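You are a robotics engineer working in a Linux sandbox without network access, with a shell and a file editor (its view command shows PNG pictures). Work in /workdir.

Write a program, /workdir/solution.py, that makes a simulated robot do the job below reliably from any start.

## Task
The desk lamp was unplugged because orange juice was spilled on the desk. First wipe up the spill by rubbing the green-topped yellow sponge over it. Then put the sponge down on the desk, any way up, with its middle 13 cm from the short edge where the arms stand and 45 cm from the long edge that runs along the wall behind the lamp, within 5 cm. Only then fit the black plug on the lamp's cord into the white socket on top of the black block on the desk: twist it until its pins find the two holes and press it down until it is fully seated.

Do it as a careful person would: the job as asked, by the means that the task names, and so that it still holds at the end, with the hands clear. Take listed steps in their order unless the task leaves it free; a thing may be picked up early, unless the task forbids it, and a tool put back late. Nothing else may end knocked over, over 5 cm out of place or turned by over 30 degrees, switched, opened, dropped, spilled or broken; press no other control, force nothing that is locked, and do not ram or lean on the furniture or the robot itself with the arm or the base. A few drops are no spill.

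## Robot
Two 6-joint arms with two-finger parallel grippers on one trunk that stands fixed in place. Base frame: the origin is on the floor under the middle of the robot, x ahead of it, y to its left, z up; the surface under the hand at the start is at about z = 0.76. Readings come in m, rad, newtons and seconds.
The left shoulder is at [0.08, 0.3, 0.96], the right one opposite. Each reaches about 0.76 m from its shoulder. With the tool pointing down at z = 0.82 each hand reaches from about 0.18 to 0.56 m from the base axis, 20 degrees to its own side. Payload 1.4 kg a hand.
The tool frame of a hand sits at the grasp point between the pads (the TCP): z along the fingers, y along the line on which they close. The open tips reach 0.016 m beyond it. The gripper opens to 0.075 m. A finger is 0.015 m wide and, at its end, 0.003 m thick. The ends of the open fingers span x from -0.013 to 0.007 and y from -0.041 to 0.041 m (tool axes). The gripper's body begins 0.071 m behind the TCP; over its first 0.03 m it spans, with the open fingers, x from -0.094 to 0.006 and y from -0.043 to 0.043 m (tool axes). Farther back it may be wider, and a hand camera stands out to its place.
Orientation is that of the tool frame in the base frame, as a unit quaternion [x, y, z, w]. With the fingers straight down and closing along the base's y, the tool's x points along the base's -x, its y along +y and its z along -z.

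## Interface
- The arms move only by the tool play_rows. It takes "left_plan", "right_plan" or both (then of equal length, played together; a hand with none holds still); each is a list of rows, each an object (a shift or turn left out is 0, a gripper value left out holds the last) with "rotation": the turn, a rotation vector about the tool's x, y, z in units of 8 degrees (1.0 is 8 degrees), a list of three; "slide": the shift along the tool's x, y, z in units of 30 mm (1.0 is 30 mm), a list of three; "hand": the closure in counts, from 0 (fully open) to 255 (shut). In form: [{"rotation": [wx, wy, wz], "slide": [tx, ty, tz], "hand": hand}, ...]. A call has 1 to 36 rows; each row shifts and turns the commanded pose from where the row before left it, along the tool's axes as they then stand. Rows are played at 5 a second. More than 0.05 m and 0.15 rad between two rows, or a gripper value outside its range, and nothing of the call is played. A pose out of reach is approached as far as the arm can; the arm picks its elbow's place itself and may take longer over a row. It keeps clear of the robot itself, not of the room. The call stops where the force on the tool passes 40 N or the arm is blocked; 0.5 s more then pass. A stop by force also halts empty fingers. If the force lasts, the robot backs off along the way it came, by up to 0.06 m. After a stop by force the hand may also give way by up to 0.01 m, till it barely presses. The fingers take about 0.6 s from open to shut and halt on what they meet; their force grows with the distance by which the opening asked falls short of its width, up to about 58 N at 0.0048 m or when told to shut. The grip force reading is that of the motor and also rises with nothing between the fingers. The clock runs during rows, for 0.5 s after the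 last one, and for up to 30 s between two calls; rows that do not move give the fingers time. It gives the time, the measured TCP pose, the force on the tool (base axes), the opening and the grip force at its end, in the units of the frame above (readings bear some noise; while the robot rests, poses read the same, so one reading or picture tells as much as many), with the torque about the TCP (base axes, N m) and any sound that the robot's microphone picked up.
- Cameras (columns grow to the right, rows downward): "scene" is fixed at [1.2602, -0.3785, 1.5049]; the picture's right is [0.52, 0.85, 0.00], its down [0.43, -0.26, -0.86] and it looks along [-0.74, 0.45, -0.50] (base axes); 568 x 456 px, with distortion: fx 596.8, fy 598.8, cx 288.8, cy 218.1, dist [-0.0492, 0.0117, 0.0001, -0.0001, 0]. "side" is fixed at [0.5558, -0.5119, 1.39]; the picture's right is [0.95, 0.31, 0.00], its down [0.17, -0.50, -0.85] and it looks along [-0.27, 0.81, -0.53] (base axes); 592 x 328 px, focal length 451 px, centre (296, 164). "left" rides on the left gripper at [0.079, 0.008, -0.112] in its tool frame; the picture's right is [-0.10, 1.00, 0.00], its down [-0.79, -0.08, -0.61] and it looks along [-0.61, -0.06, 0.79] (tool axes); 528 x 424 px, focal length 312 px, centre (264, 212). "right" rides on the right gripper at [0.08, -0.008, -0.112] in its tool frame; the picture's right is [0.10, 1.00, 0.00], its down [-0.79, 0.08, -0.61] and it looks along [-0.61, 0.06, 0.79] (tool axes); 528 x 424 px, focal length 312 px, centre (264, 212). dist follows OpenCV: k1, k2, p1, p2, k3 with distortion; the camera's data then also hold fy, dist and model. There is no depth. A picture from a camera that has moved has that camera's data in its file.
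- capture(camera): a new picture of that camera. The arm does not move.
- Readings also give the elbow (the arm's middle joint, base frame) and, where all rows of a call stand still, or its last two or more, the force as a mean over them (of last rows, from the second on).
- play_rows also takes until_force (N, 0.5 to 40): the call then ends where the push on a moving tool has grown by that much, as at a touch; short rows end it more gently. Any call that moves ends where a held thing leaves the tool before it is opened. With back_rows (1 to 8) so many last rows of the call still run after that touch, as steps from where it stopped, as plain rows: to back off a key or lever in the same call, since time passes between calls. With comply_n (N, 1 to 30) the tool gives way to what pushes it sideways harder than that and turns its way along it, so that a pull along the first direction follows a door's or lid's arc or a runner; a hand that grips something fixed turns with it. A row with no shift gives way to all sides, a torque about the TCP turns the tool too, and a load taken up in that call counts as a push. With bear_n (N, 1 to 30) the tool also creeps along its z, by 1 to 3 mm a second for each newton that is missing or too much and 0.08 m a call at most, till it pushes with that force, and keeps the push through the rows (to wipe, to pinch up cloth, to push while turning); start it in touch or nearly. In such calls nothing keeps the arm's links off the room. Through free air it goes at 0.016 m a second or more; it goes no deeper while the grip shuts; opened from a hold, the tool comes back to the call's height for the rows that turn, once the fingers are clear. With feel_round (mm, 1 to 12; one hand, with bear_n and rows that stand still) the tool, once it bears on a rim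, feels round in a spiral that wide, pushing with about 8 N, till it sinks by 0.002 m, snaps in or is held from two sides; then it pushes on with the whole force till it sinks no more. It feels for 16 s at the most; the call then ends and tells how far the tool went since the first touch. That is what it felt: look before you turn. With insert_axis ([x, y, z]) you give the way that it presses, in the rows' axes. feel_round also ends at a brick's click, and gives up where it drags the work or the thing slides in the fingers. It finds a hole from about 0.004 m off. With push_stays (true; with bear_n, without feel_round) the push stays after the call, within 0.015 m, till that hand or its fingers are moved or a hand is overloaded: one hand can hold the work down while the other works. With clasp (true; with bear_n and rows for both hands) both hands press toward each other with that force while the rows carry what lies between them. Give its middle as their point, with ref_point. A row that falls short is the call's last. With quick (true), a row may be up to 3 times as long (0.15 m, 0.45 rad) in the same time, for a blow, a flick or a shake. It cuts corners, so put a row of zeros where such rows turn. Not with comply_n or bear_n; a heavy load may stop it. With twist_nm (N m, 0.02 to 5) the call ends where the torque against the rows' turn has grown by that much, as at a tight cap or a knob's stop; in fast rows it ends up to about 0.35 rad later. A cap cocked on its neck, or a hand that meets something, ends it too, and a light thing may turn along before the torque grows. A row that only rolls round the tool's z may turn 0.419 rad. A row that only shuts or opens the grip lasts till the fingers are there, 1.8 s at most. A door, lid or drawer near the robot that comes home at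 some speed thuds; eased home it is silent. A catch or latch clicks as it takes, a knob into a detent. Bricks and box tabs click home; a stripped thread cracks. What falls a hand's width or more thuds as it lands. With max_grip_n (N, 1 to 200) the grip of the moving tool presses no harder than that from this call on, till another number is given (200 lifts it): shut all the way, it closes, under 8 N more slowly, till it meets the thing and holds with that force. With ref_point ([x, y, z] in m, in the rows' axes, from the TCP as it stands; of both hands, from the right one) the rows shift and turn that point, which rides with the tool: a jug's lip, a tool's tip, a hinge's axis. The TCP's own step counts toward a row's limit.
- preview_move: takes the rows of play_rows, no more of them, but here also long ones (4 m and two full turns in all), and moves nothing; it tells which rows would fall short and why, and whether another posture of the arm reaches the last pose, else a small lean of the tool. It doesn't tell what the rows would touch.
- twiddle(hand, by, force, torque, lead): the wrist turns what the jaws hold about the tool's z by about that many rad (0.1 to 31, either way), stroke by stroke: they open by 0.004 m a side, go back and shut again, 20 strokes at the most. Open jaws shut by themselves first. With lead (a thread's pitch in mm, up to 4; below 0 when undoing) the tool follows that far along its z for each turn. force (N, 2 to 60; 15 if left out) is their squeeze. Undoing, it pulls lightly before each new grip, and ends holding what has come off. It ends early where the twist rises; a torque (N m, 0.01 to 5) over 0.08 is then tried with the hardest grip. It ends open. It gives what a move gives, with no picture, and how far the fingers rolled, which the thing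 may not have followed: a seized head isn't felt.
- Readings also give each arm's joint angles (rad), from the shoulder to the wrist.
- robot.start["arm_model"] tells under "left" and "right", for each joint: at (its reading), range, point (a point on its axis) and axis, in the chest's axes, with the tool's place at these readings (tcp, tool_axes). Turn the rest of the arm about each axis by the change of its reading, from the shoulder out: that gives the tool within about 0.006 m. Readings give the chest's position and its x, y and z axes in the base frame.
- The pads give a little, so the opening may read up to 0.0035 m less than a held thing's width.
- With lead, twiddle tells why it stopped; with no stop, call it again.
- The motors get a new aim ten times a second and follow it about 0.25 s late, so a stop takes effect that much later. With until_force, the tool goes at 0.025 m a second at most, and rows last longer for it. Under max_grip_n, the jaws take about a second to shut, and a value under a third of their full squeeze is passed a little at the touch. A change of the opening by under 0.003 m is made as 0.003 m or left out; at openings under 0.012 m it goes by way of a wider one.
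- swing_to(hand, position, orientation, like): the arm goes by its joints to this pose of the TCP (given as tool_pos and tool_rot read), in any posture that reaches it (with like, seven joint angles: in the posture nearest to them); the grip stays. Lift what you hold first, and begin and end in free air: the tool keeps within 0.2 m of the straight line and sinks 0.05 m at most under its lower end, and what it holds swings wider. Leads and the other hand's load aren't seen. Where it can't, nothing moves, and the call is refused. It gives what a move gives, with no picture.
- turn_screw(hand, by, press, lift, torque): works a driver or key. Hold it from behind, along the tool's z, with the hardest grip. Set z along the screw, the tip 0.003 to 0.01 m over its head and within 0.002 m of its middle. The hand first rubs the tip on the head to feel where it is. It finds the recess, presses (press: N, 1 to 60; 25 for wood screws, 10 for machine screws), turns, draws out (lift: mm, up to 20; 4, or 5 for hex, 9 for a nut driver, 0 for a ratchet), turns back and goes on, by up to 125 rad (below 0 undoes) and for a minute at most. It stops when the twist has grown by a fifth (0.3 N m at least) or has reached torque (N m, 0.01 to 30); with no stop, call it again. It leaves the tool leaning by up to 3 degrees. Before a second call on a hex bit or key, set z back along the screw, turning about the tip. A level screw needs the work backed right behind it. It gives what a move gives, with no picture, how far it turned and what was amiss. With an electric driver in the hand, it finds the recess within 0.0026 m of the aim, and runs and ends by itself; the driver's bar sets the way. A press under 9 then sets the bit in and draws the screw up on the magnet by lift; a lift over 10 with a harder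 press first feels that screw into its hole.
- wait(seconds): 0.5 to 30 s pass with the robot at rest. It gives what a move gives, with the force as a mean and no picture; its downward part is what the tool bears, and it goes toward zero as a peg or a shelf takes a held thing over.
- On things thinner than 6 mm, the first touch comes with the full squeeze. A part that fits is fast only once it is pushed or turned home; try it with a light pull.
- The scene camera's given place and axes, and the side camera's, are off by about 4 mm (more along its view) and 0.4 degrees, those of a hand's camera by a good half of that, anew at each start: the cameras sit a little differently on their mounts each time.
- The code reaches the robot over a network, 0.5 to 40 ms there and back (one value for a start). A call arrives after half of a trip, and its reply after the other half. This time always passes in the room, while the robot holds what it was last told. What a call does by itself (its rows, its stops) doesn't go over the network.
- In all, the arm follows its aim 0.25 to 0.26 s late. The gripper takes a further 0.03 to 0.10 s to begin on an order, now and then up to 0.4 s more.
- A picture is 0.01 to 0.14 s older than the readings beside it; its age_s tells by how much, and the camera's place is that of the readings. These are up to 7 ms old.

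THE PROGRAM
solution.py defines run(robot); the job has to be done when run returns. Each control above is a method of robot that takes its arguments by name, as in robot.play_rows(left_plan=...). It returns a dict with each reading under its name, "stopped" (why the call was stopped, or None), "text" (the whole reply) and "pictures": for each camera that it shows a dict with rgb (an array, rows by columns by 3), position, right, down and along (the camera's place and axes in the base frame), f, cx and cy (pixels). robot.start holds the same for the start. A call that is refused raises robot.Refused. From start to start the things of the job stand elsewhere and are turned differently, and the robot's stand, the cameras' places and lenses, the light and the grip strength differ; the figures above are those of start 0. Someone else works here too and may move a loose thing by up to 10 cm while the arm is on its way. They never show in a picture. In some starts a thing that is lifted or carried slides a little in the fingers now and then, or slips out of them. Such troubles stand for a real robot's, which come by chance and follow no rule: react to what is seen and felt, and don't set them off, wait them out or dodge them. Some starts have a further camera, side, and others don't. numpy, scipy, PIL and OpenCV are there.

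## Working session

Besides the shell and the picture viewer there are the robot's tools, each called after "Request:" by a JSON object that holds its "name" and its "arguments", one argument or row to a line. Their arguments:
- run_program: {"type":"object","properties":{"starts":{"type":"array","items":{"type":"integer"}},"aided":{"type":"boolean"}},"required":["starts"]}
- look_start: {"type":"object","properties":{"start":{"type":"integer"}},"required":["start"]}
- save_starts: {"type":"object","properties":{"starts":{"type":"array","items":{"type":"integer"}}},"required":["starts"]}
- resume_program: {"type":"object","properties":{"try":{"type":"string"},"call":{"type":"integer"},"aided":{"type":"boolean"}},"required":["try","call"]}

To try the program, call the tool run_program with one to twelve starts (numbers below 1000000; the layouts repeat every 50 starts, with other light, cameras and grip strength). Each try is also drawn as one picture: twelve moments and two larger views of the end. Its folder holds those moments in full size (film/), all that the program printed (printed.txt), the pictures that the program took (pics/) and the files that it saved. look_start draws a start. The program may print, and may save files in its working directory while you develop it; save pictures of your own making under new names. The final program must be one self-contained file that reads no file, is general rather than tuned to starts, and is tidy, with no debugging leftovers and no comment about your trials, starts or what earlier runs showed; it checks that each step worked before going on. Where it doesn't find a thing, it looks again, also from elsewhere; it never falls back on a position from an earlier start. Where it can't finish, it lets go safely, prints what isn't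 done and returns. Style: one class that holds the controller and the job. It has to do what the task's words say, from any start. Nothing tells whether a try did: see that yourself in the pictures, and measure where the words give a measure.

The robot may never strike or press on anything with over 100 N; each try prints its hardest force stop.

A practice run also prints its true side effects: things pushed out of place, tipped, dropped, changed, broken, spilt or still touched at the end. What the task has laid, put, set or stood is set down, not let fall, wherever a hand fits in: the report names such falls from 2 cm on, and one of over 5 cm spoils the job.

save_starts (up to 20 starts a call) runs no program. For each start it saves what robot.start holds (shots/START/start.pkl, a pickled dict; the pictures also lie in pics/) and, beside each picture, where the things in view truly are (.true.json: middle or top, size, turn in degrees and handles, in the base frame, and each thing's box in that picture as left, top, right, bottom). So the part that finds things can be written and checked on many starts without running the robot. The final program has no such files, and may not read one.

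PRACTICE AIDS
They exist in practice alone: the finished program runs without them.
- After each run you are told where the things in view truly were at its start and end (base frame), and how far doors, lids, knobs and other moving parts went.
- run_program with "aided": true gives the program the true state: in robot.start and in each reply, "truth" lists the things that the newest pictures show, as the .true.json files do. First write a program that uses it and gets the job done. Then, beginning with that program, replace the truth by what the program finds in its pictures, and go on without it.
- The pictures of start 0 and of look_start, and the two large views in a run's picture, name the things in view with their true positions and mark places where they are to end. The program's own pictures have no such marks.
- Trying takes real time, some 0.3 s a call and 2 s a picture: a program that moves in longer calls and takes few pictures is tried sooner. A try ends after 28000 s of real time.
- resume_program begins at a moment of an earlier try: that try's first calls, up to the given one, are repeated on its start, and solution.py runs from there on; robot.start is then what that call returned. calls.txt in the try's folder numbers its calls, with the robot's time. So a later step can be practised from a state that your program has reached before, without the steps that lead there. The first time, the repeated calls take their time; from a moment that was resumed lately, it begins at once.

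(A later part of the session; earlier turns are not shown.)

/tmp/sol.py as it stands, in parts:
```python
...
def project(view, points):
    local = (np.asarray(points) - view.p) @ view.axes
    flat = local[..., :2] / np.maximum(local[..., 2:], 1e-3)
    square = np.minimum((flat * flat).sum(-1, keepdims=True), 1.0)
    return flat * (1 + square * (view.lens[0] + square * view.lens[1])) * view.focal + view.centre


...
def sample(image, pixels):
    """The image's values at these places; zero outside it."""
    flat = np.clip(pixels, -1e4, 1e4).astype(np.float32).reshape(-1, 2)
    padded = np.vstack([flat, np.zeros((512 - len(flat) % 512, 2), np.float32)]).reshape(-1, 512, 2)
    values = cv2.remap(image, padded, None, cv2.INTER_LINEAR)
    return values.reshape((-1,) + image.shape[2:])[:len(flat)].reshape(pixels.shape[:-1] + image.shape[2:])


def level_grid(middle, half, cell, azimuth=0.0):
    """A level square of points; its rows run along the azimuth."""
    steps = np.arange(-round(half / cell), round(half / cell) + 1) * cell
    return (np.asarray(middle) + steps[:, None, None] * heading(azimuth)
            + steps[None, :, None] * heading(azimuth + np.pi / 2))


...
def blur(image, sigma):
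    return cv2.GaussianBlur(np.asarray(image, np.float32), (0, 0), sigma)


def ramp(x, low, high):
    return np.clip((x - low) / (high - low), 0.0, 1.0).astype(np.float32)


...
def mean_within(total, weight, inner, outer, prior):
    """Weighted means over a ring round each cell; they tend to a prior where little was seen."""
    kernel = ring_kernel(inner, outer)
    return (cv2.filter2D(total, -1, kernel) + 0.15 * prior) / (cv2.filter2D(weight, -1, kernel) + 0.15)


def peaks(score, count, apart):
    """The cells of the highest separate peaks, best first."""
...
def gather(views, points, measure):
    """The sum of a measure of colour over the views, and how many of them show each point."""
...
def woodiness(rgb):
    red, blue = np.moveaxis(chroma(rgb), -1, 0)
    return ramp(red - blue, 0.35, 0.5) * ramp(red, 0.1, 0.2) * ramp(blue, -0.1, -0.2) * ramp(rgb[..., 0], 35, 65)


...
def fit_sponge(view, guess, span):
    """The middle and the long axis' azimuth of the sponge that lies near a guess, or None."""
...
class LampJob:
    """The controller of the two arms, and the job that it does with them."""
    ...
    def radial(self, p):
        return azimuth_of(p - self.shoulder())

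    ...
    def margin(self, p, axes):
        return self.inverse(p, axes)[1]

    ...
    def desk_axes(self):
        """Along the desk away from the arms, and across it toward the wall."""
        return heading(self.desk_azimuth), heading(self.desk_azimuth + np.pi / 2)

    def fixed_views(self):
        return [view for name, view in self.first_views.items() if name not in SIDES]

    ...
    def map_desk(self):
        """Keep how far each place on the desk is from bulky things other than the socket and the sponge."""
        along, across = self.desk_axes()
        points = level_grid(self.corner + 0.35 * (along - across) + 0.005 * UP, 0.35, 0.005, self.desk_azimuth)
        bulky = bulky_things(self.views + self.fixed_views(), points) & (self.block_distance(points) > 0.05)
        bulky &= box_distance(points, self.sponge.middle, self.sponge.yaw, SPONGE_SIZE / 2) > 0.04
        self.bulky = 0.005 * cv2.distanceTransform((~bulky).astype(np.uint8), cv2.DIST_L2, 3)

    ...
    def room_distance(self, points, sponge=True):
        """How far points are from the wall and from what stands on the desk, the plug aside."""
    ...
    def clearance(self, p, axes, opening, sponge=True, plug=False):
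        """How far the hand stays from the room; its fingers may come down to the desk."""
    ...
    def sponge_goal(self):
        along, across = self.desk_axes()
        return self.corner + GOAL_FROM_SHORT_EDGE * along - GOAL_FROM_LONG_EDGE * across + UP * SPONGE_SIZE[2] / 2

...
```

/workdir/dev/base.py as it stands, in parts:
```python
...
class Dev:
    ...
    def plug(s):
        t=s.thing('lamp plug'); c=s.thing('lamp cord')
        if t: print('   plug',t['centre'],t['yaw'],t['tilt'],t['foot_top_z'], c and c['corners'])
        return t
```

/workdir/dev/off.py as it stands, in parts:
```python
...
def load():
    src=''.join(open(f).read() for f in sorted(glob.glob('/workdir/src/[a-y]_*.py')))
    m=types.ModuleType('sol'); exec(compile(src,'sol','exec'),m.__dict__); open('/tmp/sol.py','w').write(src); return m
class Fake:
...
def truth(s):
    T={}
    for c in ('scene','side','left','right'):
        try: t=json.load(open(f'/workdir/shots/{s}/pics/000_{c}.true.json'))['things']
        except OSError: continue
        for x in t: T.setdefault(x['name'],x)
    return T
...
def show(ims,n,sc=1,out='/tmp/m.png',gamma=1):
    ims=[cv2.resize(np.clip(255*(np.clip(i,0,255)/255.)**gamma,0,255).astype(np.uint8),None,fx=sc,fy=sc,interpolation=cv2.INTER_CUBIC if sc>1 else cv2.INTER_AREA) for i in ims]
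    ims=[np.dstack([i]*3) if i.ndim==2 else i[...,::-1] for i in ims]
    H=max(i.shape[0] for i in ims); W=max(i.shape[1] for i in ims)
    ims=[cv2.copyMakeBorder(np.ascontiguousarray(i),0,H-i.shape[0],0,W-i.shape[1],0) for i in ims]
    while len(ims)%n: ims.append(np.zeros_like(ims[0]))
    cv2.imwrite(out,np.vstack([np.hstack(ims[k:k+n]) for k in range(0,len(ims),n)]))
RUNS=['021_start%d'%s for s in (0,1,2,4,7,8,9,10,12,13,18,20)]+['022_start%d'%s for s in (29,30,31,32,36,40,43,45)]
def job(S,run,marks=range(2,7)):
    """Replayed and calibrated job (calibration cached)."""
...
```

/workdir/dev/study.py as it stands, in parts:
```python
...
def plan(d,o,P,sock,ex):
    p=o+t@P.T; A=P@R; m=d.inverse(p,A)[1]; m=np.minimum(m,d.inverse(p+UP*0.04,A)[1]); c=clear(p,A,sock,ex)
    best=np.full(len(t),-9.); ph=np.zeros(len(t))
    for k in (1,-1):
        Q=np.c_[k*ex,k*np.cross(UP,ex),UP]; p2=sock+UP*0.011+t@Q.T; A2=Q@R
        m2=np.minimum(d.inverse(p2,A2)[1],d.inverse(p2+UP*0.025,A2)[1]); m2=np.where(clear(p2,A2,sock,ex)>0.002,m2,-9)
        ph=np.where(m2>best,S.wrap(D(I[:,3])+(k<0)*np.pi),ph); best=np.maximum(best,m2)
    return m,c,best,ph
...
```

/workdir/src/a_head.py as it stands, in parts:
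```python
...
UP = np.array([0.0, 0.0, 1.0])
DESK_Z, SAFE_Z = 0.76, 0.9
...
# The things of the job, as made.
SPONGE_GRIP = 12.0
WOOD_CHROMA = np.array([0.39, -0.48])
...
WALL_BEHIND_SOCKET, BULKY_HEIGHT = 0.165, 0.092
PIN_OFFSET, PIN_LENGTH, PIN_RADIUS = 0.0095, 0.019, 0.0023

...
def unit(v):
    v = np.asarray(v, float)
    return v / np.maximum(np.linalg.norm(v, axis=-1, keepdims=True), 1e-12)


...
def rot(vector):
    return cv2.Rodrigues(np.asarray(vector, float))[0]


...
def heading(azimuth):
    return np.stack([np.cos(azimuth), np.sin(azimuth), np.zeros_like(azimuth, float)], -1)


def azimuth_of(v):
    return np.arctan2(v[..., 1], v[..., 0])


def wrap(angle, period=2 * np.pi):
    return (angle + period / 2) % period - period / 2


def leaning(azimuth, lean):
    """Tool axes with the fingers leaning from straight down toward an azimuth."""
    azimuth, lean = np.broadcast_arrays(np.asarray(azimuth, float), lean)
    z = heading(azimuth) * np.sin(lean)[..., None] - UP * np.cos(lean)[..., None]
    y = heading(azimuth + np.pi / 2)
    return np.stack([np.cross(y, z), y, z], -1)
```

View /tmp/m.png

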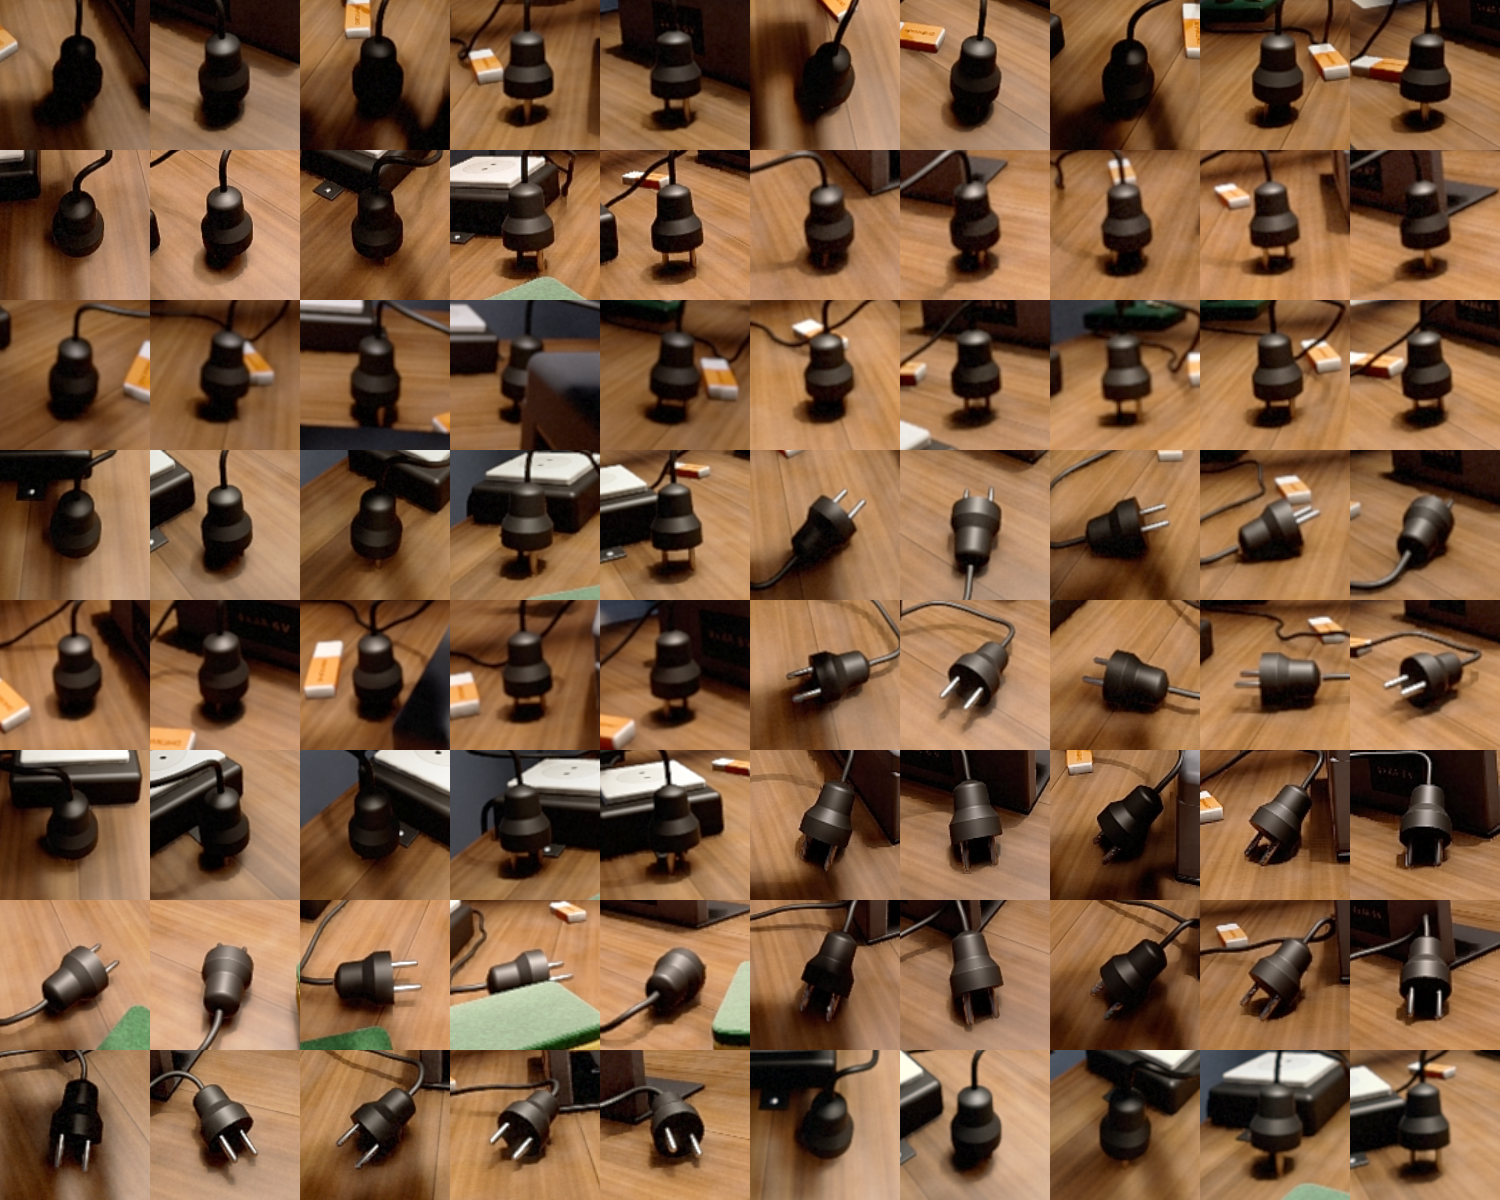

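```bash
cd /workdir && cat >> src/a_head.py.tmp <<'E'
E
rm src/a_head.py.tmp; python3 - <<'E'
s=open('/workdir/src/a_head.py').read()
s=s.replace('''PIN_OFFSET, PIN_LENGTH''','''# The plug's outline: distance from its face toward the cord, and radius.
PLUG_PROFILE = np.array([[0, 0], [0, 18], [12, 18], [21, 12.6], [35.5, 11.3], [39, 8.5], [40, 4.5], [40.1, 0]]) / 1000
PLUG_MIDDLE = 0.016
PIN_OFFSET, PIN_LENGTH''')
open('/workdir/src/a_head.py','w').write(s)
E
cat > src/e_plug.py <<'E'


# ------------------------------------------------------------------------ plug
# A plug's pose is the middle of its face and its axes: x through the pins, z toward the cord.

def behind_plug(points, eye, both_ways=False):
    """Whether the plug's body lies on the line of sight to points; all in the plug's frame."""
    depths = np.arange(-0.048, 0.049 if both_ways else 0.0, 0.002)
    probes = points[..., None, :] + depths[:, None] * unit(points - eye)[..., None, :]
    radius = np.interp(probes[..., 2], *PLUG_PROFILE[1:].T, left=0.0, right=0.0)
    return (np.hypot(probes[..., 0], probes[..., 1]) < radius).any(-1)


def plug_contour(view, face, axes):
    """Points on the outline of the plug's body as a view shows it, and their outward normals."""
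    eye = (view.p - face) @ axes
    edges = np.diff(PLUG_PROFILE, axis=0)
    facets = unit(edges[:, ::-1] * [-1, 1])
    around = heading(np.arange(48) * np.pi / 24 + azimuth_of(eye))
    rims = PLUG_PROFILE[1:-1, :1, None] * UP + PLUG_PROFILE[1:-1, 1:, None] * around
    slopes = facets[:, :1, None] * UP + facets[:, 1:, None] * around
    below, above = (slopes[:-1] * (rims - eye)).sum(-1), (slopes[1:] * (rims - eye)).sum(-1)
    on = below * above < 0
    on[3:, 1::2] = False
    points, normals = [rims[on]], [unit(slopes[:-1] * abs(above)[..., None] + slopes[1:] * abs(below)[..., None])[on]]
    s = np.arange(0.0015, 0.039, 0.0024)
    radius, facet = np.interp(s, *PLUG_PROFILE[1:].T), facets[np.searchsorted(PLUG_PROFILE[:, 0], s) - 1]
    cosine = (radius + facet[:, 0] / facet[:, 1] * (s - eye[2])) / max(np.hypot(*eye[:2]), 1e-6)
    for sign in (-1, 1):
        outward = heading(azimuth_of(eye) + sign * np.arccos(np.clip(cosine, -1, 1)))
        points.append((s[:, None] * UP + radius[:, None] * outward)[abs(cosine) < 1])
        normals.append((facet[:, :1] * UP + facet[:, 1:] * outward)[abs(cosine) < 1])
    points, normals = np.vstack(points), np.vstack(normals)
    keep = ~behind_plug(points + 0.0008 * normals, eye, True)
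    return face + points[keep] @ axes.T, normals[keep] @ axes.T


def glow(view):
    """A picture in which the plug is darker than the wood, its shadow and the socket's plate."""
    if not hasattr(view, "glow"):
        red, blue = view.rgb[..., 0], view.rgb[..., 2]
        view.glow = np.sqrt(blur(np.maximum(1.7 * red - 0.9 * blue, 0), 0.6) + 6)
    return view.glow


def rest_height(axes):
    """How high the face of a plug that rests on the desk in this attitude is above it."""
    up = axes[2]
    body = PLUG_PROFILE[:, 1] * np.hypot(up[0], up[1]) - PLUG_PROFILE[:, 0] * up[2]
    return max(body.max(), (PIN_LENGTH - PIN_RADIUS) * up[2] + PIN_RADIUS + PIN_OFFSET * abs(up[0]) * (up[2] < 0.95))


def plug_candidates(views, points, allowed):
    """Where on a level grid a dark thing of the plug's size may be, best first."""
    cell = np.linalg.norm(points[0, 1] - points[0, 0])
    best = np.full(allowed.shape, -1.0)
    for height in (0.018, 0.034):
        dark, weight = gather(views, points + height * UP, lambda rgb: (1 - woodiness(rgb)) * ramp(rgb[..., 1], 150, 110))
        wood, _ = gather(views, points + height * UP, woodiness)
        best = np.maximum(best, mean_within(dark, weight, 0, 0.012 / cell, 0.3)
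                          + 0.5 * mean_within(wood, weight, 0.03 / cell, 0.04 / cell, 0.5) - 0.5)
    return [(points[at] + 0.026 * UP, value) for at, value in peaks(np.where(allowed, best, -1.0), 3, 10)]


def search_plug(views, guess, span):
    """The likeliest resting poses of the plug near a guess."""
    shifts = level_grid(np.zeros(3), span, 0.003).reshape(-1, 3)
    attitudes = [(0.0, 0.0)] + [(tilt, azimuth) for tilt in np.radians([12, 30, 48, 62, 76, 90, 104])
                                for azimuth in np.arange(0, 2 * np.pi, np.pi / (4 if tilt < 0.3 else 10))]
    found = []
    for tilt, azimuth in attitudes:
        axes = rot(UP * azimuth) @ rot([tilt, 0.0, 0.0])
        face = np.r_[(guess - PLUG_MIDDLE * axes[:, 2])[:2], DESK_Z + rest_height(axes)]
        score = np.zeros(len(shifts))
        for view in views:
            points, normals = (part[::2] for part in plug_contour(view, face, axes))
            moved = (project(view, face + shifts) - project(view, face))[:, None]
            inner, outer = project(view, points - 0.0025 * normals) + moved, project(view, points + 0.0025 * normals) + moved
            rise = np.clip(sample(glow(view), outer) - sample(glow(view), inner), -3.0, 4.0)
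            score += ((rise - 3.0 * sample(wood_of(view), inner)) * sample(view.clear, outer)).mean(1)
        found.append((score.max(), face + shifts[score.argmax()], axes))
    return [pose[1:] for pose in sorted(found, key=lambda pose: -pose[0])[:5]]


def wood_of(view):
    if not hasattr(view, "wood"):
        view.wood = woodiness(blur(view.rgb, 0.6))
    return view.wood


def edge_offsets(view, points, normals, reach):
    """How far outward the picture's edge lies from each point of an outline, and how clear it is."""
    step = 0.0002
    offsets = np.arange(-round(reach / step) - 4, round(reach / step) + 5) * step
    pixels = project(view, points[:, None] + offsets[:, None] * normals[:, None])
    width = np.linalg.norm(points[0] - view.p) / view.focal[0]
    rise = gaussian_filter1d(sample(glow(view), pixels), 0.6 * width / step, axis=1, order=1) * width / step
    at = (np.minimum(rise, 1.5 + 0.2 * (rise - 1.5)) * np.exp(-0.5 * (offsets / reach) ** 2))[:, 4:-4].argmax(1) + 4
    each = np.arange(len(points))
    for _ in range(3):
        at = np.clip(at + np.sign(rise[each, at + 1] - rise[each, at - 1]).astype(int), 1, len(offsets) - 2)
    clear = ramp(rise[each, at], 0.15, 0.6) * (sample(view.clear, pixels).min(1) > 0.5) * (abs(offsets[at]) <= reach)
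    return offsets[at], clear


def fit_plug(views, face, axes, spread=(0.01, 0.3), reaches=(0.004, 0.003, 0.002, 0.0015, 0.0012)):
    """Draw the plug's outline onto the pictures' edges; each view may be off by a little on its own."""
    prior = np.r_[[spread[0]] * 3, [spread[1]] * 2, 0.0004, [0.0012 if len(views) > 1 else 1e-6] * 3 * len(views)]
    x, matches = np.zeros(len(prior)), []
    middle = face + PLUG_MIDDLE * axes[:, 2]

    def pose(k=None):
        turned = rot(axes[:, :2] @ x[3:5]) @ axes
        return middle + x[:3] - PLUG_MIDDLE * turned[:, 2] + (0 if k is None else x[6 + 3 * k:9 + 3 * k]), turned

    for reach in reaches:
        rows, offsets, weights, matches = [], [], [], []
        for k, view in enumerate(views):
            points, normals = plug_contour(view, *pose(k))
            offset, clear = edge_offsets(view, points + x[5] * normals, normals, reach)
            row = np.zeros((len(points), len(x)))
            row[:, :3] = row[:, 6 + 3 * k:9 + 3 * k] = normals
            row[:, 3:5], row[:, 5] = np.cross(points - middle - x[:3], normals) @ axes[:, :2], 1.0
            rows.append(row), offsets.append(offset), weights.append(clear)
            matches.append((clear * (abs(offset) < 0.0007)).mean())
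        rows, offsets, weights = np.vstack(rows), np.concatenate(offsets), np.concatenate(weights)
        change = np.zeros(len(x))
        for _ in range(4):
            trust = weights / (1 + ((offsets - rows @ change) / (0.35 * reach)) ** 2) ** 2 / 0.0006 ** 2
            change = np.linalg.solve(rows.T * trust @ rows + np.diag(prior ** -2.0), rows.T * trust @ offsets - x / prior ** 2)
        x += change
    return Record(face=pose()[0], axes=pose()[1], faces=[pose(k)[0] for k in range(len(views))], match=np.mean(matches),
                  matches=matches, swell=x[5])


def pin_evidence(view, face, axes, rolls):
    """For each roll of the plug about its axis: the sum of the edge strength along its pins, and how much of them shows."""
    eye = (view.p - face) @ axes
    middles = (PIN_OFFSET * heading(np.stack([rolls, rolls + np.pi], 1))[:, :, None]
               - np.linspace(0.002, PIN_LENGTH - 0.002, 11)[:, None] * UP)
    across = unit(np.cross(UP, middles - eye))
    pixels = project(view, face + (middles[..., None, :] + PIN_RADIUS * np.array([-1.6, -0.45, 0.45, 1.6])[:, None]
                                   * across[..., None, :]) @ axes.T)
    level = np.sqrt(sample(view.rgb, pixels) + 6)
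    sides = np.linalg.norm(level[..., [0, 3], :] - level[..., [1, 2], :], axis=-1)
    shown = ~behind_plug(middles + 0.0015 * UP, eye, True) & (sample(view.clear, pixels).min(-1) > 0.5)
    return (np.minimum(sides.min(-1) + 0.3 * sides.max(-1), 4.0) * shown).sum((1, 2)), shown.sum((1, 2))


def roll_plug(views, plug):
    """Turn a fitted plug about its axis to where the pictures show its pins; keep how clearly they do."""
    rolls = np.radians(np.arange(0, 180, 2))
    total, shown = np.sum([pin_evidence(view, face, plug.axes, rolls) for view, face in zip(views, plug.faces)], 0)
    score = gaussian_filter1d(total / (shown + 10), 1.5, mode="wrap")
    best = rolls[score.argmax()]
    plug.axes, plug.rolls = plug.axes @ rot(UP * best), np.roll(score, -score.argmax())
    plug.sure = score.max() - score[abs(wrap(rolls - best, np.pi)) > 0.45].max()
    return plug
E
cat >> dev/off.py <<'E'
def true_plug(S,t,off=0):
    """Truth as (face, axes); the sign of a lying plug's tilt follows from the pins' direction table."""
    yaw,tilt=np.radians(t['yaw']),np.radians(t['tilt']); return np.array(t['centre'])+off,yaw,tilt
def draw_plug(S,v,face,axes,n=150,half=0.05,pins=True):
    c=face+0.01*axes[:,2]; x=S.project(v,c); r=half*v.focal[0]/np.linalg.norm(c-v.p)
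    im=255*(S.sample(v.rgb,x-np.stack(np.meshgrid(np.linspace(-r,r,n),np.linspace(-r,r,n)),-1)).clip(0,255)/255)**0.7
    P=S.plug_contour(v,face,axes)[0]
    Q=np.array([face+axes@[k*S.PIN_OFFSET,0,-z] for k in (-1,1) for z in (0.008,0.013,0.019)])
    for pts,col in ((P,(0,255,0)),(Q,(0,160,255))):
        for u in np.rint(((x-S.project(v,pts))/r+1)/2*(n-1)).astype(int):
            if 0<=u.min() and u.max()<n-1: im[u[1]:u[1]+1+(pts is Q),u[0]:u[0]+1+(pts is Q)]=col
    return im
E
cat > /tmp/t11.py <<'E'
import sys; sys.path.insert(0,'dev')
from off import *
import time
S=load(); ims=[]; np.set_printoptions(precision=1,suppress=True,linewidth=200)
for run in RUNS:
    d=job(S,run); off=(d.socket-np.array(d.T['desk socket']['centre']))*[1,1,0]; t=d.T['lamp plug']; c=np.array(t['centre'])+off
    ex,ey=d.desk_axes(); d.corner=np.r_[d.socket[:2],0.76]-0.33*ex+0.068*ey
    d.sponge=S.fit_sponge(d.views[0],np.array(d.T['sponge']['centre']),0.05); d.map_desk()
    G=S.level_grid(d.corner+0.3*ex-0.3*ey,0.29,0.004,d.desk_azimuth)
    t0=time.process_time()
    C=S.plug_candidates([d.views[0],d.views[-2],d.views[2]]+d.fixed_views(),G,d.room_distance(G+0.02*S.UP)>0.012)
    V=d.views[7:12]
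    C2=S.plug_candidates(V,S.level_grid(np.r_[C[0][0][:2],0.76],0.07,0.003),np.ones((47,47),bool))
    F=[S.fit_plug(V,*h) for h in S.search_plug(V,C2[0][0],0.015)]
    f=S.roll_plug(V,max(F,key=lambda f:f.match))
    print(d.n,'cand %.0f %.0f'%(np.linalg.norm((C[0][0]-c)[:2])*1e3,np.linalg.norm((C2[0][0]-c)[:2])*1e3),np.array([x[1] for x in C]).round(2).tolist(),'err',(f.face+0.0105*f.axes[:,2]-c)*1e3,'tilt %.0f/%.0f'%(np.degrees(np.arccos(f.axes[2,2])),t['tilt']),
      'roll %.0f sure %.2f'%(np.degrees(S.wrap(S.azimuth_of(f.axes[:,0])-np.radians(t['yaw']),np.pi)),f.sure),'up %.0f'%np.degrees(np.arcsin(f.axes[2,0])),'m %.2f'%f.match,'sw %.1f'%(f.swell*1e3),'%.1fs'%(time.process_time()-t0))
    ims+=[draw_plug(S,v,fc,f.axes) for v,fc in zip(V,f.faces)]
show(ims,10)
E
python3 /tmp/t11.py
```

```text
0 cand 393 411 [0.81, 0.78, 0.73] err [-353.3  208.6  -11.2] tilt 104/4 roll 30 sure 0.00 up 0 m 0.00 sw 0.0 0.6s
1 cand 5 2 [0.9, 0.65, 0.65] err [ 1.  -2.  -1.7] tilt 8/8 roll -3 sure 0.53 up -1 m 0.81 sw -0.1 0.6s
2 cand 2 5 [0.89, 0.66, 0.6] err [ 0.5 -1.8 -1.6] tilt 2/1 roll 3 sure 0.23 up 1 m 0.78 sw -0.1 0.7s
4 cand 7 2 [0.88, 0.74, 0.74] err [ 0.8 -1.2 -0. ] tilt 1/1 roll -2 sure 0.47 up -0 m 0.80 sw -0.9 0.8s
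7 cand 5 5 [0.9, 0.72, 0.71] err [ 0.3 -0.9 -0.7] tilt 3/3 roll -0 sure 0.45 up -2 m 0.69 sw -0.7 0.6s
8 cand 4 2 [0.83, 0.64, 0.61] err [ 0.4 -1.9 -0.3] tilt 3/1 roll -1 sure 0.47 up -2 m 0.76 sw -0.9 0.6s
9 cand 7 5 [0.65, 0.63, 0.62] err [ 0.2 -1.1 -1.2] tilt 6/6 roll 4 sure 0.22 up 1 m 0.75 sw -0.2 0.7s
10 cand 7 2 [0.88, 0.61, 0.6] err [ 1.2 -3.2 -1.9] tilt 8/8 roll -0 sure 0.60 up 1 m 0.86 sw -0.4 0.6s
12 cand 4 6 [0.88, 0.77, 0.72] err [ 1.5 -2.2 -1.5] tilt 105/105 roll -0 sure 0.87 up 9 m 0.74 sw -0.5 0.7s
13 cand 3 5 [0.86, 0.8, 0.68] err [ 2.3 -1.2  0.1] tilt 2/2 roll -8 sure 0.47 up 1 m 0.68 sw -0.7 0.7s
18 cand 15 5 [0.87, 0.62, 0.59] err [ 0.2 -2.1 -2.3] tilt 89/90 roll 0 sure 0.58 up 3 m 0.79 sw -0.3 0.7s
20 cand 10 8 [0.78, 0.76, 0.72] err [ 0.1  1.  -1.6] tilt 1/1 roll -3 sure 0.28 up -1 m 0.54 sw -0.2 0.7s
29 cand 11 7 [0.85, 0.73, 0.62] err [ 1.1 -1.9 -0.1] tilt 49/49 roll 3 sure 0.92 up 5 m 0.57 sw 0.0 0.7s
30 cand 2 5 [0.84, 0.78, 0.74] err [ 1.1 -1.7 -1.7] tilt 1/1 roll 0 sure 0.22 up 1 m 0.83 sw -0.4 0.7s
31 cand 6 5 [0.8, 0.7, 0.68] err [ 0.5 -2.6 -2.3] tilt 90/90 roll 0 sure 0.82 up 9 m 0.81 sw -0.3 0.7s
32 cand 4 6 [0.88, 0.86, 0.8] err [ 1.8 -2.7 -2.5] tilt 53/55 roll 5 sure 0.38 up 20 m 0.63 sw -0.1 0.7s
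36 cand 8 5 [0.8, 0.67, 0.66] err [-0.5 -0.8 -1.9] tilt 64/63 roll -14 sure 0.34 up 52 m 0.77 sw -0.4 0.6s
40 cand 311 310 [0.8, 0.78, 0.77] err [ 153.9 -289.5    1.1] tilt 80/75 roll -60 sure 0.21 up 18 m 0.34 sw 1.1 0.6s
43 cand 6 81 [0.81, 0.7, 0.64] err [48.3 74.3 -2.5] tilt 100/90 roll -26 sure 0.08 up 57 m 0.41 sw 1.3 0.7s
45 cand 16 6 [0.83, 0.8, 0.7] err [ 0.2 -0.8 -1.4] tilt 6/6 roll -0 sure 0.50 up 1 m 0.71 sw -0.4 0.7s
```

```bash
cd /workdir && sed -i 's/^    ims+=\[draw_plug/    if d.n in (12,29,31,32,36,20,2,13): ims+=[draw_plug/; s/^show(ims,10)/show(ims,10)/' /tmp/t11.py && sed -i 's/^for run in RUNS:/for run in [r for r in RUNS if len(sys.argv)<2 or r.split("start")[1] in sys.argv[1:]]:/' /tmp/t11.py && python3 /tmp/t11.py 12 29 31 32 36 20 2 13 >/dev/null
```

```text
(no output)
```

View /tmp/m.png

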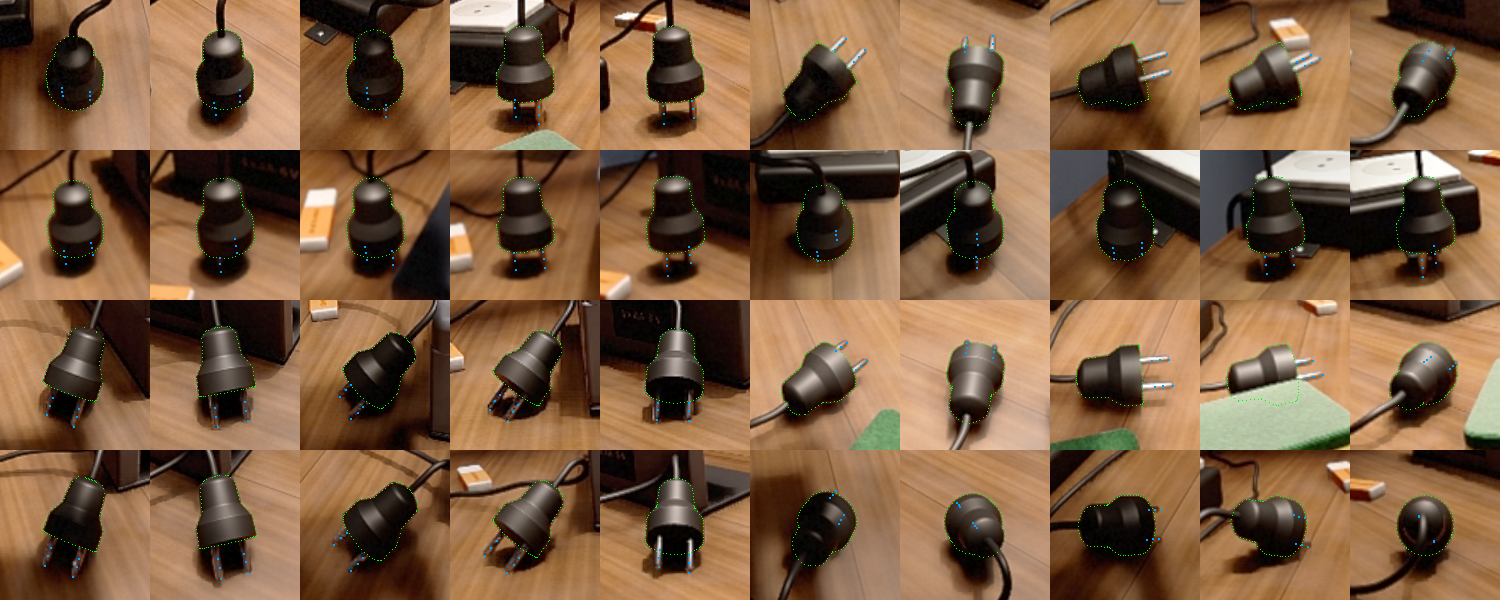

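```bash
cd /workdir && python3 - <<'E'
s=open('src/e_plug.py').read()
s=s.replace('''def roll_plug(views, plug):''','''def roll_plug(views, plug, favour):''')
s=s.replace('''    """Turn a fitted plug about its axis to where the pictures show its pins; keep how clearly they do."""''',
'''    """Turn a fitted plug about its axis to where the pictures show its pins; favour rates the pins' directions."""''')
s=s.replace('''1.5, mode="wrap")
''','''1.5, mode="wrap") + favour(heading(rolls) @ plug.axes.T)
''')
s+='''

def trace_cord(views, plug):
    """Follow the first stretch of the cord from the plug's back, as points."""
    step, turns = 0.007, np.arange(8) * np.pi / 4
    bends = np.vstack([[0.0, 0.0]] + [size * heading(turns + size)[:, :2] for size in (0.2, 0.45)])
    paths = (plug.face + (PLUG_PROFILE[-1, 0] + 0.003) * plug.axes[:, 2])[None, None]
    ways, scores = plug.axes[None, :, 2], np.zeros(1)
    for _ in range(13):
        first = unit(np.cross(ways, [0.36, 0.48, 0.8]))
        ways = unit(ways[:, None] + bends[:, :1] * first[:, None] + bends[:, 1:] * np.cross(ways, first)[:, None])
        ends = paths[:, None, -1] + step * ways
        scores = scores[:, None] - 4.0 * (bends ** 2).sum(1) - 20.0 * (ends[..., 2] < DESK_Z)
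        for view, face in zip(views, plug.faces):
            across = 0.0055 * unit(np.cross(ways, ends - view.p))
            pixels = project(view, ends + face - plug.face + np.array([-1, 0, 1])[:, None, None, None] * across)
            left, middle, right = sample(glow(view), pixels)
            scores += (np.clip(np.minimum(left, right) - middle, -1.0, 3.0) - 2.0 * sample(wood_of(view), pixels[1])
                       ) * sample(view.clear, pixels).min(0)
        order = np.argsort(-scores.ravel())
        order = order[np.sort(np.unique(np.rint(ends.reshape(-1, 3)[order] / 0.002), axis=0, return_index=True)[1])[:150]]
        paths = np.concatenate([paths[order // len(bends)], ends.reshape(-1, 1, 3)[order]], 1)
        ways, scores = ways.reshape(-1, 3)[order], scores.ravel()[order]
    return paths[0]
'''
open('src/e_plug.py','w').write(s)
s=open('/tmp/t11.py').read()
s=s.replace("f=S.roll_plug(V,max(F,key=lambda f:f.match))","f=S.roll_plug(V,max(F,key=lambda f:f.match),lambda x:-1.0*abs(x[:,2])); cord=S.trace_cord(V,f)")
s=s.replace("C2=S.plug_candidates(V,S.level_grid(np.r_[C[0][0][:2],0.76],0.07,0.003),np.ones((47,47),bool))","C2=[(c,0)]")
a=s.index("    if d.n in (12,")
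s=s[:a]+'''    for v in V[1:4]:
        im=draw_plug(S,v,f.face,f.axes,120,0.11); c=f.face+0.01*f.axes[:,2]; x=S.project(v,c); r=0.11*v.focal[0]/np.linalg.norm(c-v.p)
        for u in np.rint(((x-S.project(v,cord))/r+1)/2*119).astype(int): cv2.circle(im,(int(u[0]),int(u[1])),1,(255,0,255),-1)
        ims.append(im)
show(ims,12)
'''
open('/tmp/t11.py','w').write(s)
E
python3 /tmp/t11.py | sed 's/cand.*err/err/'
```

```text
0 err [ 1.9 -1.7 -0.8] tilt 4/4 roll 2 sure 0.72 up -1 m 0.72 sw -0.4 0.7s
1 err [ 1.1 -2.  -1.7] tilt 7/8 roll -3 sure 0.60 up -1 m 0.81 sw -0.2 0.7s
2 err [ 0.6 -1.7 -1.6] tilt 2/1 roll 3 sure 0.21 up 1 m 0.79 sw -0.2 0.7s
4 err [ 0.7 -1.2  0.1] tilt 1/1 roll -3 sure 0.54 up 1 m 0.81 sw -0.9 0.7s
7 err [ 0.3 -0.9 -0.7] tilt 3/3 roll -0 sure 0.44 up -2 m 0.70 sw -0.7 0.7s
8 err [ 0.4 -2.  -0.3] tilt 3/1 roll -2 sure 0.49 up -1 m 0.77 sw -0.9 0.8s
9 err [ 0.2 -1.1 -1.2] tilt 6/6 roll 2 sure 0.28 up 1 m 0.75 sw -0.2 0.8s
10 err [ 1.1 -3.2 -1.7] tilt 8/8 roll -2 sure 0.75 up -0 m 0.86 sw -0.4 0.7s
12 err [ 1.6 -2.1 -1.7] tilt 104/105 roll 0 sure 1.14 up 7 m 0.75 sw -0.6 0.8s
13 err [ 2.3 -1.2  0. ] tilt 2/2 roll -7 sure 0.42 up 2 m 0.68 sw -0.8 0.7s
18 err [ 0.3 -2.  -2.3] tilt 89/90 roll 0 sure 1.01 up 1 m 0.78 sw -0.4 0.7s
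20 err [ 0.1  1.1 -1.7] tilt 1/1 roll -2 sure 0.27 up -1 m 0.52 sw -0.3 0.7s
29 err [ 1.2 -1.9 -0.2] tilt 49/49 roll 1 sure 1.01 up 2 m 0.58 sw 0.0 0.8s
30 err [ 1.2 -1.7 -1.7] tilt 1/1 roll -2 sure 0.19 up 0 m 0.83 sw -0.4 0.7s
31 err [ 0.3 -2.6 -2.1] tilt 90/90 roll 0 sure 0.88 up 8 m 0.80 sw -0.3 0.8s
32 err [ 1.7 -2.7 -2.5] tilt 53/55 roll -4 sure 0.53 up 10 m 0.61 sw -0.1 0.8s
36 err [-0.6 -0.8 -1.8] tilt 64/63 roll -9 sure 0.07 up 49 m 0.77 sw -0.4 0.8s
40 err [ 1.7 -2.3 -1.2] tilt 74/75 roll -8 sure 0.24 up 2 m 0.72 sw -0.1 0.7s
43 err [ 0.3 -1.2 -2.4] tilt 89/90 roll 0 sure 0.47 up 26 m 0.78 sw -0.3 0.7s
45 err [ 0.1 -0.8 -1.6] tilt 6/6 roll 0 sure 0.54 up 1 m 0.71 sw -0.5 0.7s
```

View /tmp/m.png

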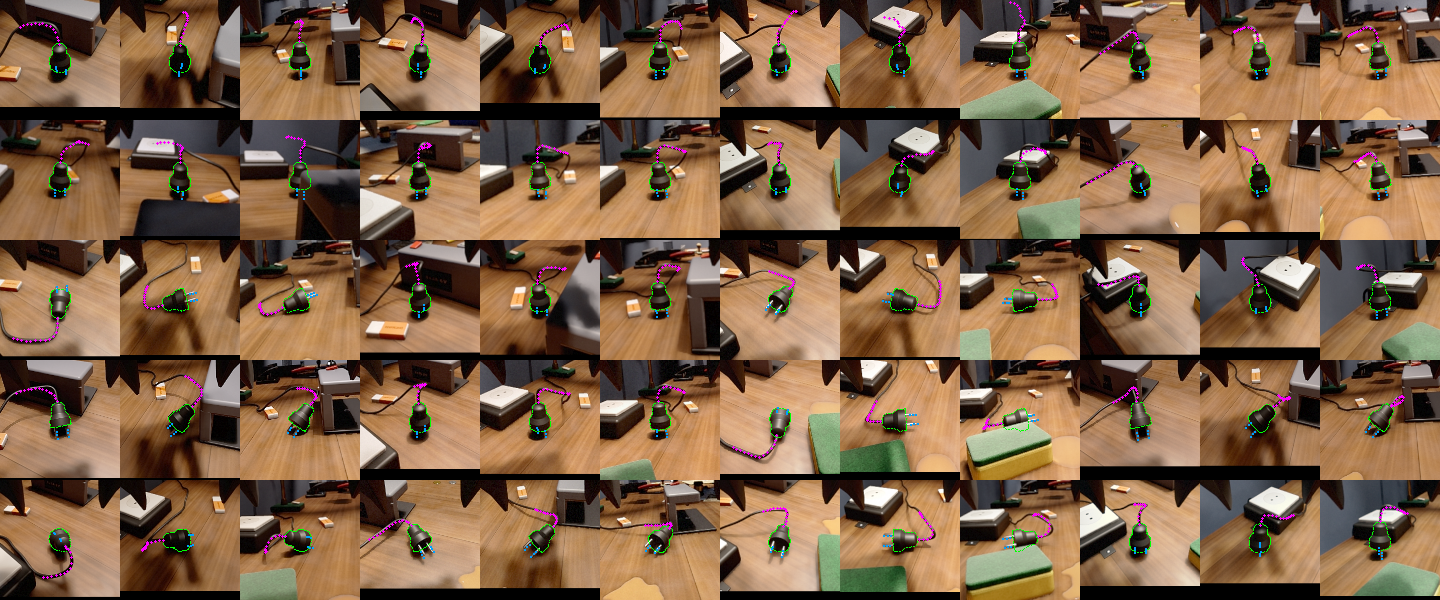

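```bash
cd /workdir && cat >> src/e_plug.py <<'E'


def plug_grasps(neck_leans, ring_leans, step):
    """Tool poses in the plug's frame that take it by the neck or by the wide ring, from all round."""
    turn, lean, neck = np.array([(turn, lean, neck) for neck, leans in ((1, neck_leans), (0, ring_leans))
                                 for lean in leans for turn in range(0, 360, step)], float).T
    turn, lean, neck = np.radians(turn), np.radians(lean), neck > 0
    axes = leaning(turn, lean)
    height = np.where(neck, 0.0215 + 0.01 * np.cos(lean) + 0.008 * np.sin(lean), 0.008)
    return Record(p=height[:, None] * UP - axes @ PINCH_POINT, axes=axes, lean=lean, neck=neck,
                  width=np.where(neck, 0.024, 0.036), opening=np.where(neck, 0.042, 0.052))


def pick(record, index):
    return Record(**{name: values[index] for name, values in vars(record).items()})


def tool_at(face, axes, grasp):
    """Where the tool is when it holds a plug that has this pose."""
    return face + grasp.p @ axes.T, axes @ grasp.axes


def cord_pinch(p, axes, cord):
    """How far the closing fingers, or the palm, would push the cord aside."""
    x, y, z = np.moveaxis((cord - p[..., None, :]) @ axes, -1, 0)
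    between = np.minimum(0.006 - x, 0.695 * (x + 0.004) - 0.719 * (z - 0.016)) + 0.004
    return np.maximum(np.minimum(between, np.maximum(abs(y) - 0.009, -0.065 - z)), 0).max(-1)


def turned_plug(plug, place, turn):
    """The plug, turned about the vertical and shifted to a place on the desk."""
    middle, spin = plug.face + PLUG_MIDDLE * plug.axes[:, 2], rot(UP * turn)
    target = np.r_[place[:2], middle[2]]
    return Record(face=target + spin @ (plug.face - middle), axes=spin @ plug.axes, cord=target + (plug.cord - middle) @ spin.T)
E
sed -i 's/^GAZE = /PINCH_POINT = np.array([-0.002, 0.0, 0.005])\nGAZE = /' src/a_head.py
cat > src/q_plan.py <<'E'

    # ------------------------------------------------------ planning for the plug

    def pick_merit(self, plug, grasps):
        """For each grasp, how well the hand can take the plug so; 1 is with room to spare, below 0 it cannot."""
        p, axes = tool_at(plug.face, plug.axes, grasps)
        before = p - APPROACH * axes[..., 2]
        way = np.stack([p, before, before + 0.04 * UP])
        merit = np.minimum(self.margin(np.stack([p, before, p + 0.04 * UP]), axes).min(0) / 0.18, 1.0)
        for opening in np.unique(grasps.opening):
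            same = (grasps.opening == opening) & (merit > -1)
            merit[same] = np.minimum(merit[same], self.clearance(way[:, same], axes[same], opening).min(0) / 0.01)
        return merit - np.minimum(cord_pinch(p, axes, plug.cord) / 0.025, 0.8)

    def socket_axes(self, flip):
        return rot(UP * (self.desk_azimuth + flip * np.pi))

    def socket_merit(self, grasps, depth):
        """For each grasp, how well the hand can bring the pins so deep into the socket, and which way round."""
        merits = []
        for flip in (0, 1):
            p, axes = tool_at(self.socket + (PIN_LENGTH - depth) * UP, self.socket_axes(flip), grasps)
            reach = self.margin(np.stack([p, p + 0.035 * UP]), axes).min(0) / 0.18
            room = self.clearance(p, axes, 0.036) + 0.006 * ~grasps.neck
            aside = abs(wrap(azimuth_of(axes[..., 1]) - np.pi / 2 - self.radial(self.socket)))
            merits.append(np.minimum(np.minimum(reach, room / 0.006), 1.0) - 0.08 * aside)
        return np.max(merits, 0), np.argmax(merits, 0)

    def plan_plug(self, plug, grasps, fitting):
        """The best of these grasps both for taking the plug and for fitting it, and its merit."""
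        taking = self.pick_merit(plug, grasps)
        merit = (np.minimum(taking, fitting) + 0.1 * (taking + fitting - 2)
                 - 0.25 * abs(grasps.lean - 0.9) - 0.1 * ~grasps.neck)
        return merit.argmax(), merit.max()

    def plan_shift(self, plug, grasps, fitting):
        """How to put the plug down elsewhere and turned so that it can be taken better from there."""
        along, across = self.desk_axes()
        holds = plug_grasps(range(30, 91, 15), range(-100, 111, 10), 10)
        taking = self.pick_merit(plug, holds)
        keep = np.argsort(-taking)[:150]
        holds, taking = pick(holds, keep), taking[keep]
        places = [plug.face + PLUG_MIDDLE * plug.axes[:, 2]] + [
            self.socket - back * along - out * across for back, out in ((0.11, 0.11), (0.08, 0.15), (0.03, 0.15))]
        plans = []
        for place, turn in product(places, np.radians(np.arange(-120, 121, 15))):
            moved = turned_plug(plug, place, turn)
            if self.room_distance(place) > 0.02:
                both = np.minimum(taking, self.pick_merit(Record(**{**vars(moved), "cord": moved.face[None]}), holds))
                both -= 0.1 * abs(np.sin(holds.lean) - 0.8)
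                after = self.plan_plug(moved, grasps, fitting)[1]
                merit = min(both.max() + 0.2, after + 0.3) + 0.3 * after - 0.12 * abs(turn) - 0.5 * np.linalg.norm(moved.face - plug.face)
                plans.append(Record(merit=merit, after=after, ease=both.max(), grasp=pick(holds, both.argmax()), moved=moved, turn=turn))
        return max(plans, key=lambda plan: plan.merit)
E
sed -i 's/^SPONGE_GRIP = 12.0/SPONGE_GRIP, APPROACH = 12.0, 0.04/' src/a_head.py
cat > /tmp/t12.py <<'E'
import sys; sys.path.insert(0,'dev')
from off import *
import time
S=load(); np.set_printoptions(precision=2,suppress=True,linewidth=200)
LY={12:-61,16:-51,31:-67,36:-58,37:-55,41:-66,18:98,29:129,32:145,39:90,40:150,43:111,46:92,47:127}
G=S.plug_grasps(range(25,86,5),range(25,71,5),5)
for s in range(50):
    d=S.LampJob(Fake(s)); T=truth(s); d.side='right' if s==7 else 'left'
    d.socket=np.r_[T['desk socket']['centre'][:2],S.SOCKET_Z]; d.desk_azimuth=np.radians(T['desk socket']['yaw']); ex,ey=d.desk_axes(); d.corner=np.r_[d.socket[:2],0.76]-0.33*ex+0.07*ey
    B=np.zeros((141,141),np.uint8); B[66:107,54:75]=1; d.bulky=0.005*cv2.distanceTransform(1-B,cv2.DIST_L2,3)
    d.sponge=S.Record(middle=d.sponge_goal(),yaw=0.0); t=T['lamp plug']
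    A=S.rot(S.UP*np.radians(t['yaw']))
    if s in LY: A=S.rot(S.UP*np.radians(LY[s]-90))@S.rot([np.radians(t['tilt']),0,0])
    face=np.array(t['centre'])-0.0105*A[:,2]; top=face+0.043*A[:,2]
    to=S.unit((d.corner+0.593*ex-0.03*ey-top)*[1,1,0]); a=np.linspace(0,1.57,6)[:,None]
    cord=top+0.035*(np.sin(a)*A[:,2]+(1-np.cos(a))*to); cord=np.vstack([cord,cord[-1]+np.outer([0.01,0.02,0.03],to)])
    plug=S.Record(face=face,axes=A,cord=cord)
    t0=time.process_time(); fit,flip=d.socket_merit(G,0.008); k=fit>-0.2; g=S.pick(G,k); fit=fit[k]
    i,m=d.plan_plug(plug,g,fit); p,R=S.tool_at(face,A,S.pick(g,i))
    line=f"{s}{'L' if s in LY else ' '} {m:.2f} {'neck' if g.neck[i] else 'ring'} th {np.degrees(g.lean[i]):.0f}"
    if m<0.45:
        pl=d.plan_shift(plug,g,fit); line+=f" pick {d.pick_merit(plug,g)[i]:.2f} fit {fit[i]:.2f} -> shift turn {np.degrees(pl.turn):.0f} by {(pl.moved.face-face)[:2]} ease {pl.ease:.2f} after {pl.after:.2f} th {np.degrees(pl.grasp.lean):.0f} {pl.grasp.neck} {time.process_time()-t0:.1f}s\n"
        line='\n'+line
    print(line,end=' | ')
E
python3 /tmp/t12.py
```

```text
0  0.96 neck th 55 | 1  0.98 neck th 55 | 2  0.98 neck th 55 | 3  0.98 neck th 55 | 4  0.94 neck th 60 | 5  0.91 neck th 50 | 6  0.95 neck th 55 | 
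7  -0.75 neck th 70 pick -0.52 fit 0.99 -> shift turn 0 by [0. 0.] ease 1.00 after -0.75 th 50 False 0.3s
 | 
8  -3.95 neck th 80 pick -3.36 fit 0.67 -> shift turn -75 by [-0.04 -0.01] ease -1.21 after 0.67 th 75 True 0.3s
 | 9  0.98 neck th 55 | 10  0.97 neck th 55 | 11  0.91 neck th 60 | 
12L -0.54 neck th 70 pick -0.31 fit 0.91 -> shift turn -15 by [-0.07  0.01] ease 0.80 after 0.74 th -70 False 0.5s
 | 13  0.89 neck th 60 | 14  0.99 neck th 50 | 15  0.95 neck th 55 | 16L 0.98 neck th 50 | 17  0.95 neck th 50 | 
18L 0.44 neck th 60 pick 0.53 fit 0.91 -> shift turn 0 by [-0.04 -0.  ] ease 0.98 after 0.46 th 80 False 0.5s
 | 19  0.98 neck th 55 | 20  0.99 neck th 50 | 21  0.90 neck th 60 | 22  0.71 neck th 60 | 23  0.92 neck th 55 | 24  0.99 neck th 50 | 25  0.92 neck th 55 | 26  0.99 neck th 50 | 27  0.99 neck th 50 | 28  0.96 neck th 55 | 
29L -1.10 ring th 70 pick -0.74 fit 0.93 -> shift turn 0 by [-0.11  0.08] ease 0.98 after 0.96 th 90 False 1.1s
 | 30  0.66 neck th 65 | 
31L 0.05 neck th 70 pick 0.22 fit 0.93 -> shift turn -15 by [-0. -0.] ease 0.84 after 0.12 th -50 False 0.4s
 | 
32L -0.48 neck th 80 pick -0.22 fit 0.93 -> shift turn 0 by [-0.05  0.07] ease 0.98 after 0.89 th 80 False 0.8s
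 | 33  0.93 neck th 50 | 34  0.95 neck th 55 | 35  0.99 neck th 50 | 36L 0.98 neck th 50 | 
37L 0.44 neck th 50 pick 0.50 fit 0.95 -> shift turn -15 by [-0. -0.] ease 0.86 after 0.89 th -40 False 0.7s
 | 38  0.99 neck th 50 | 39L 0.85 neck th 55 | 
40L -3.02 neck th 80 pick -2.51 fit 0.68 -> shift turn -45 by [0.01 0.01] ease 0.99 after 0.89 th 110 False 0.8s
 | 41L 0.99 neck th 50 | 42  0.91 neck th 50 | 
43L -0.10 neck th 80 pick 0.16 fit 0.49 -> shift turn -15 by [0. 0.] ease 0.54 after 0.16 th 100 False 0.4s
 | 44  0.96 neck th 55 | 45  0.99 neck th 50 | 46L 0.83 neck th 55 | 
47L -0.10 neck th 80 pick 0.16 fit 0.47 -> shift turn -15 by [-0.04  0.1 ] ease 0.99 after 0.85 th 110 False 0.8s
 | 48  0.99 neck th 50 | 49  0.99 neck th 50 | 
```

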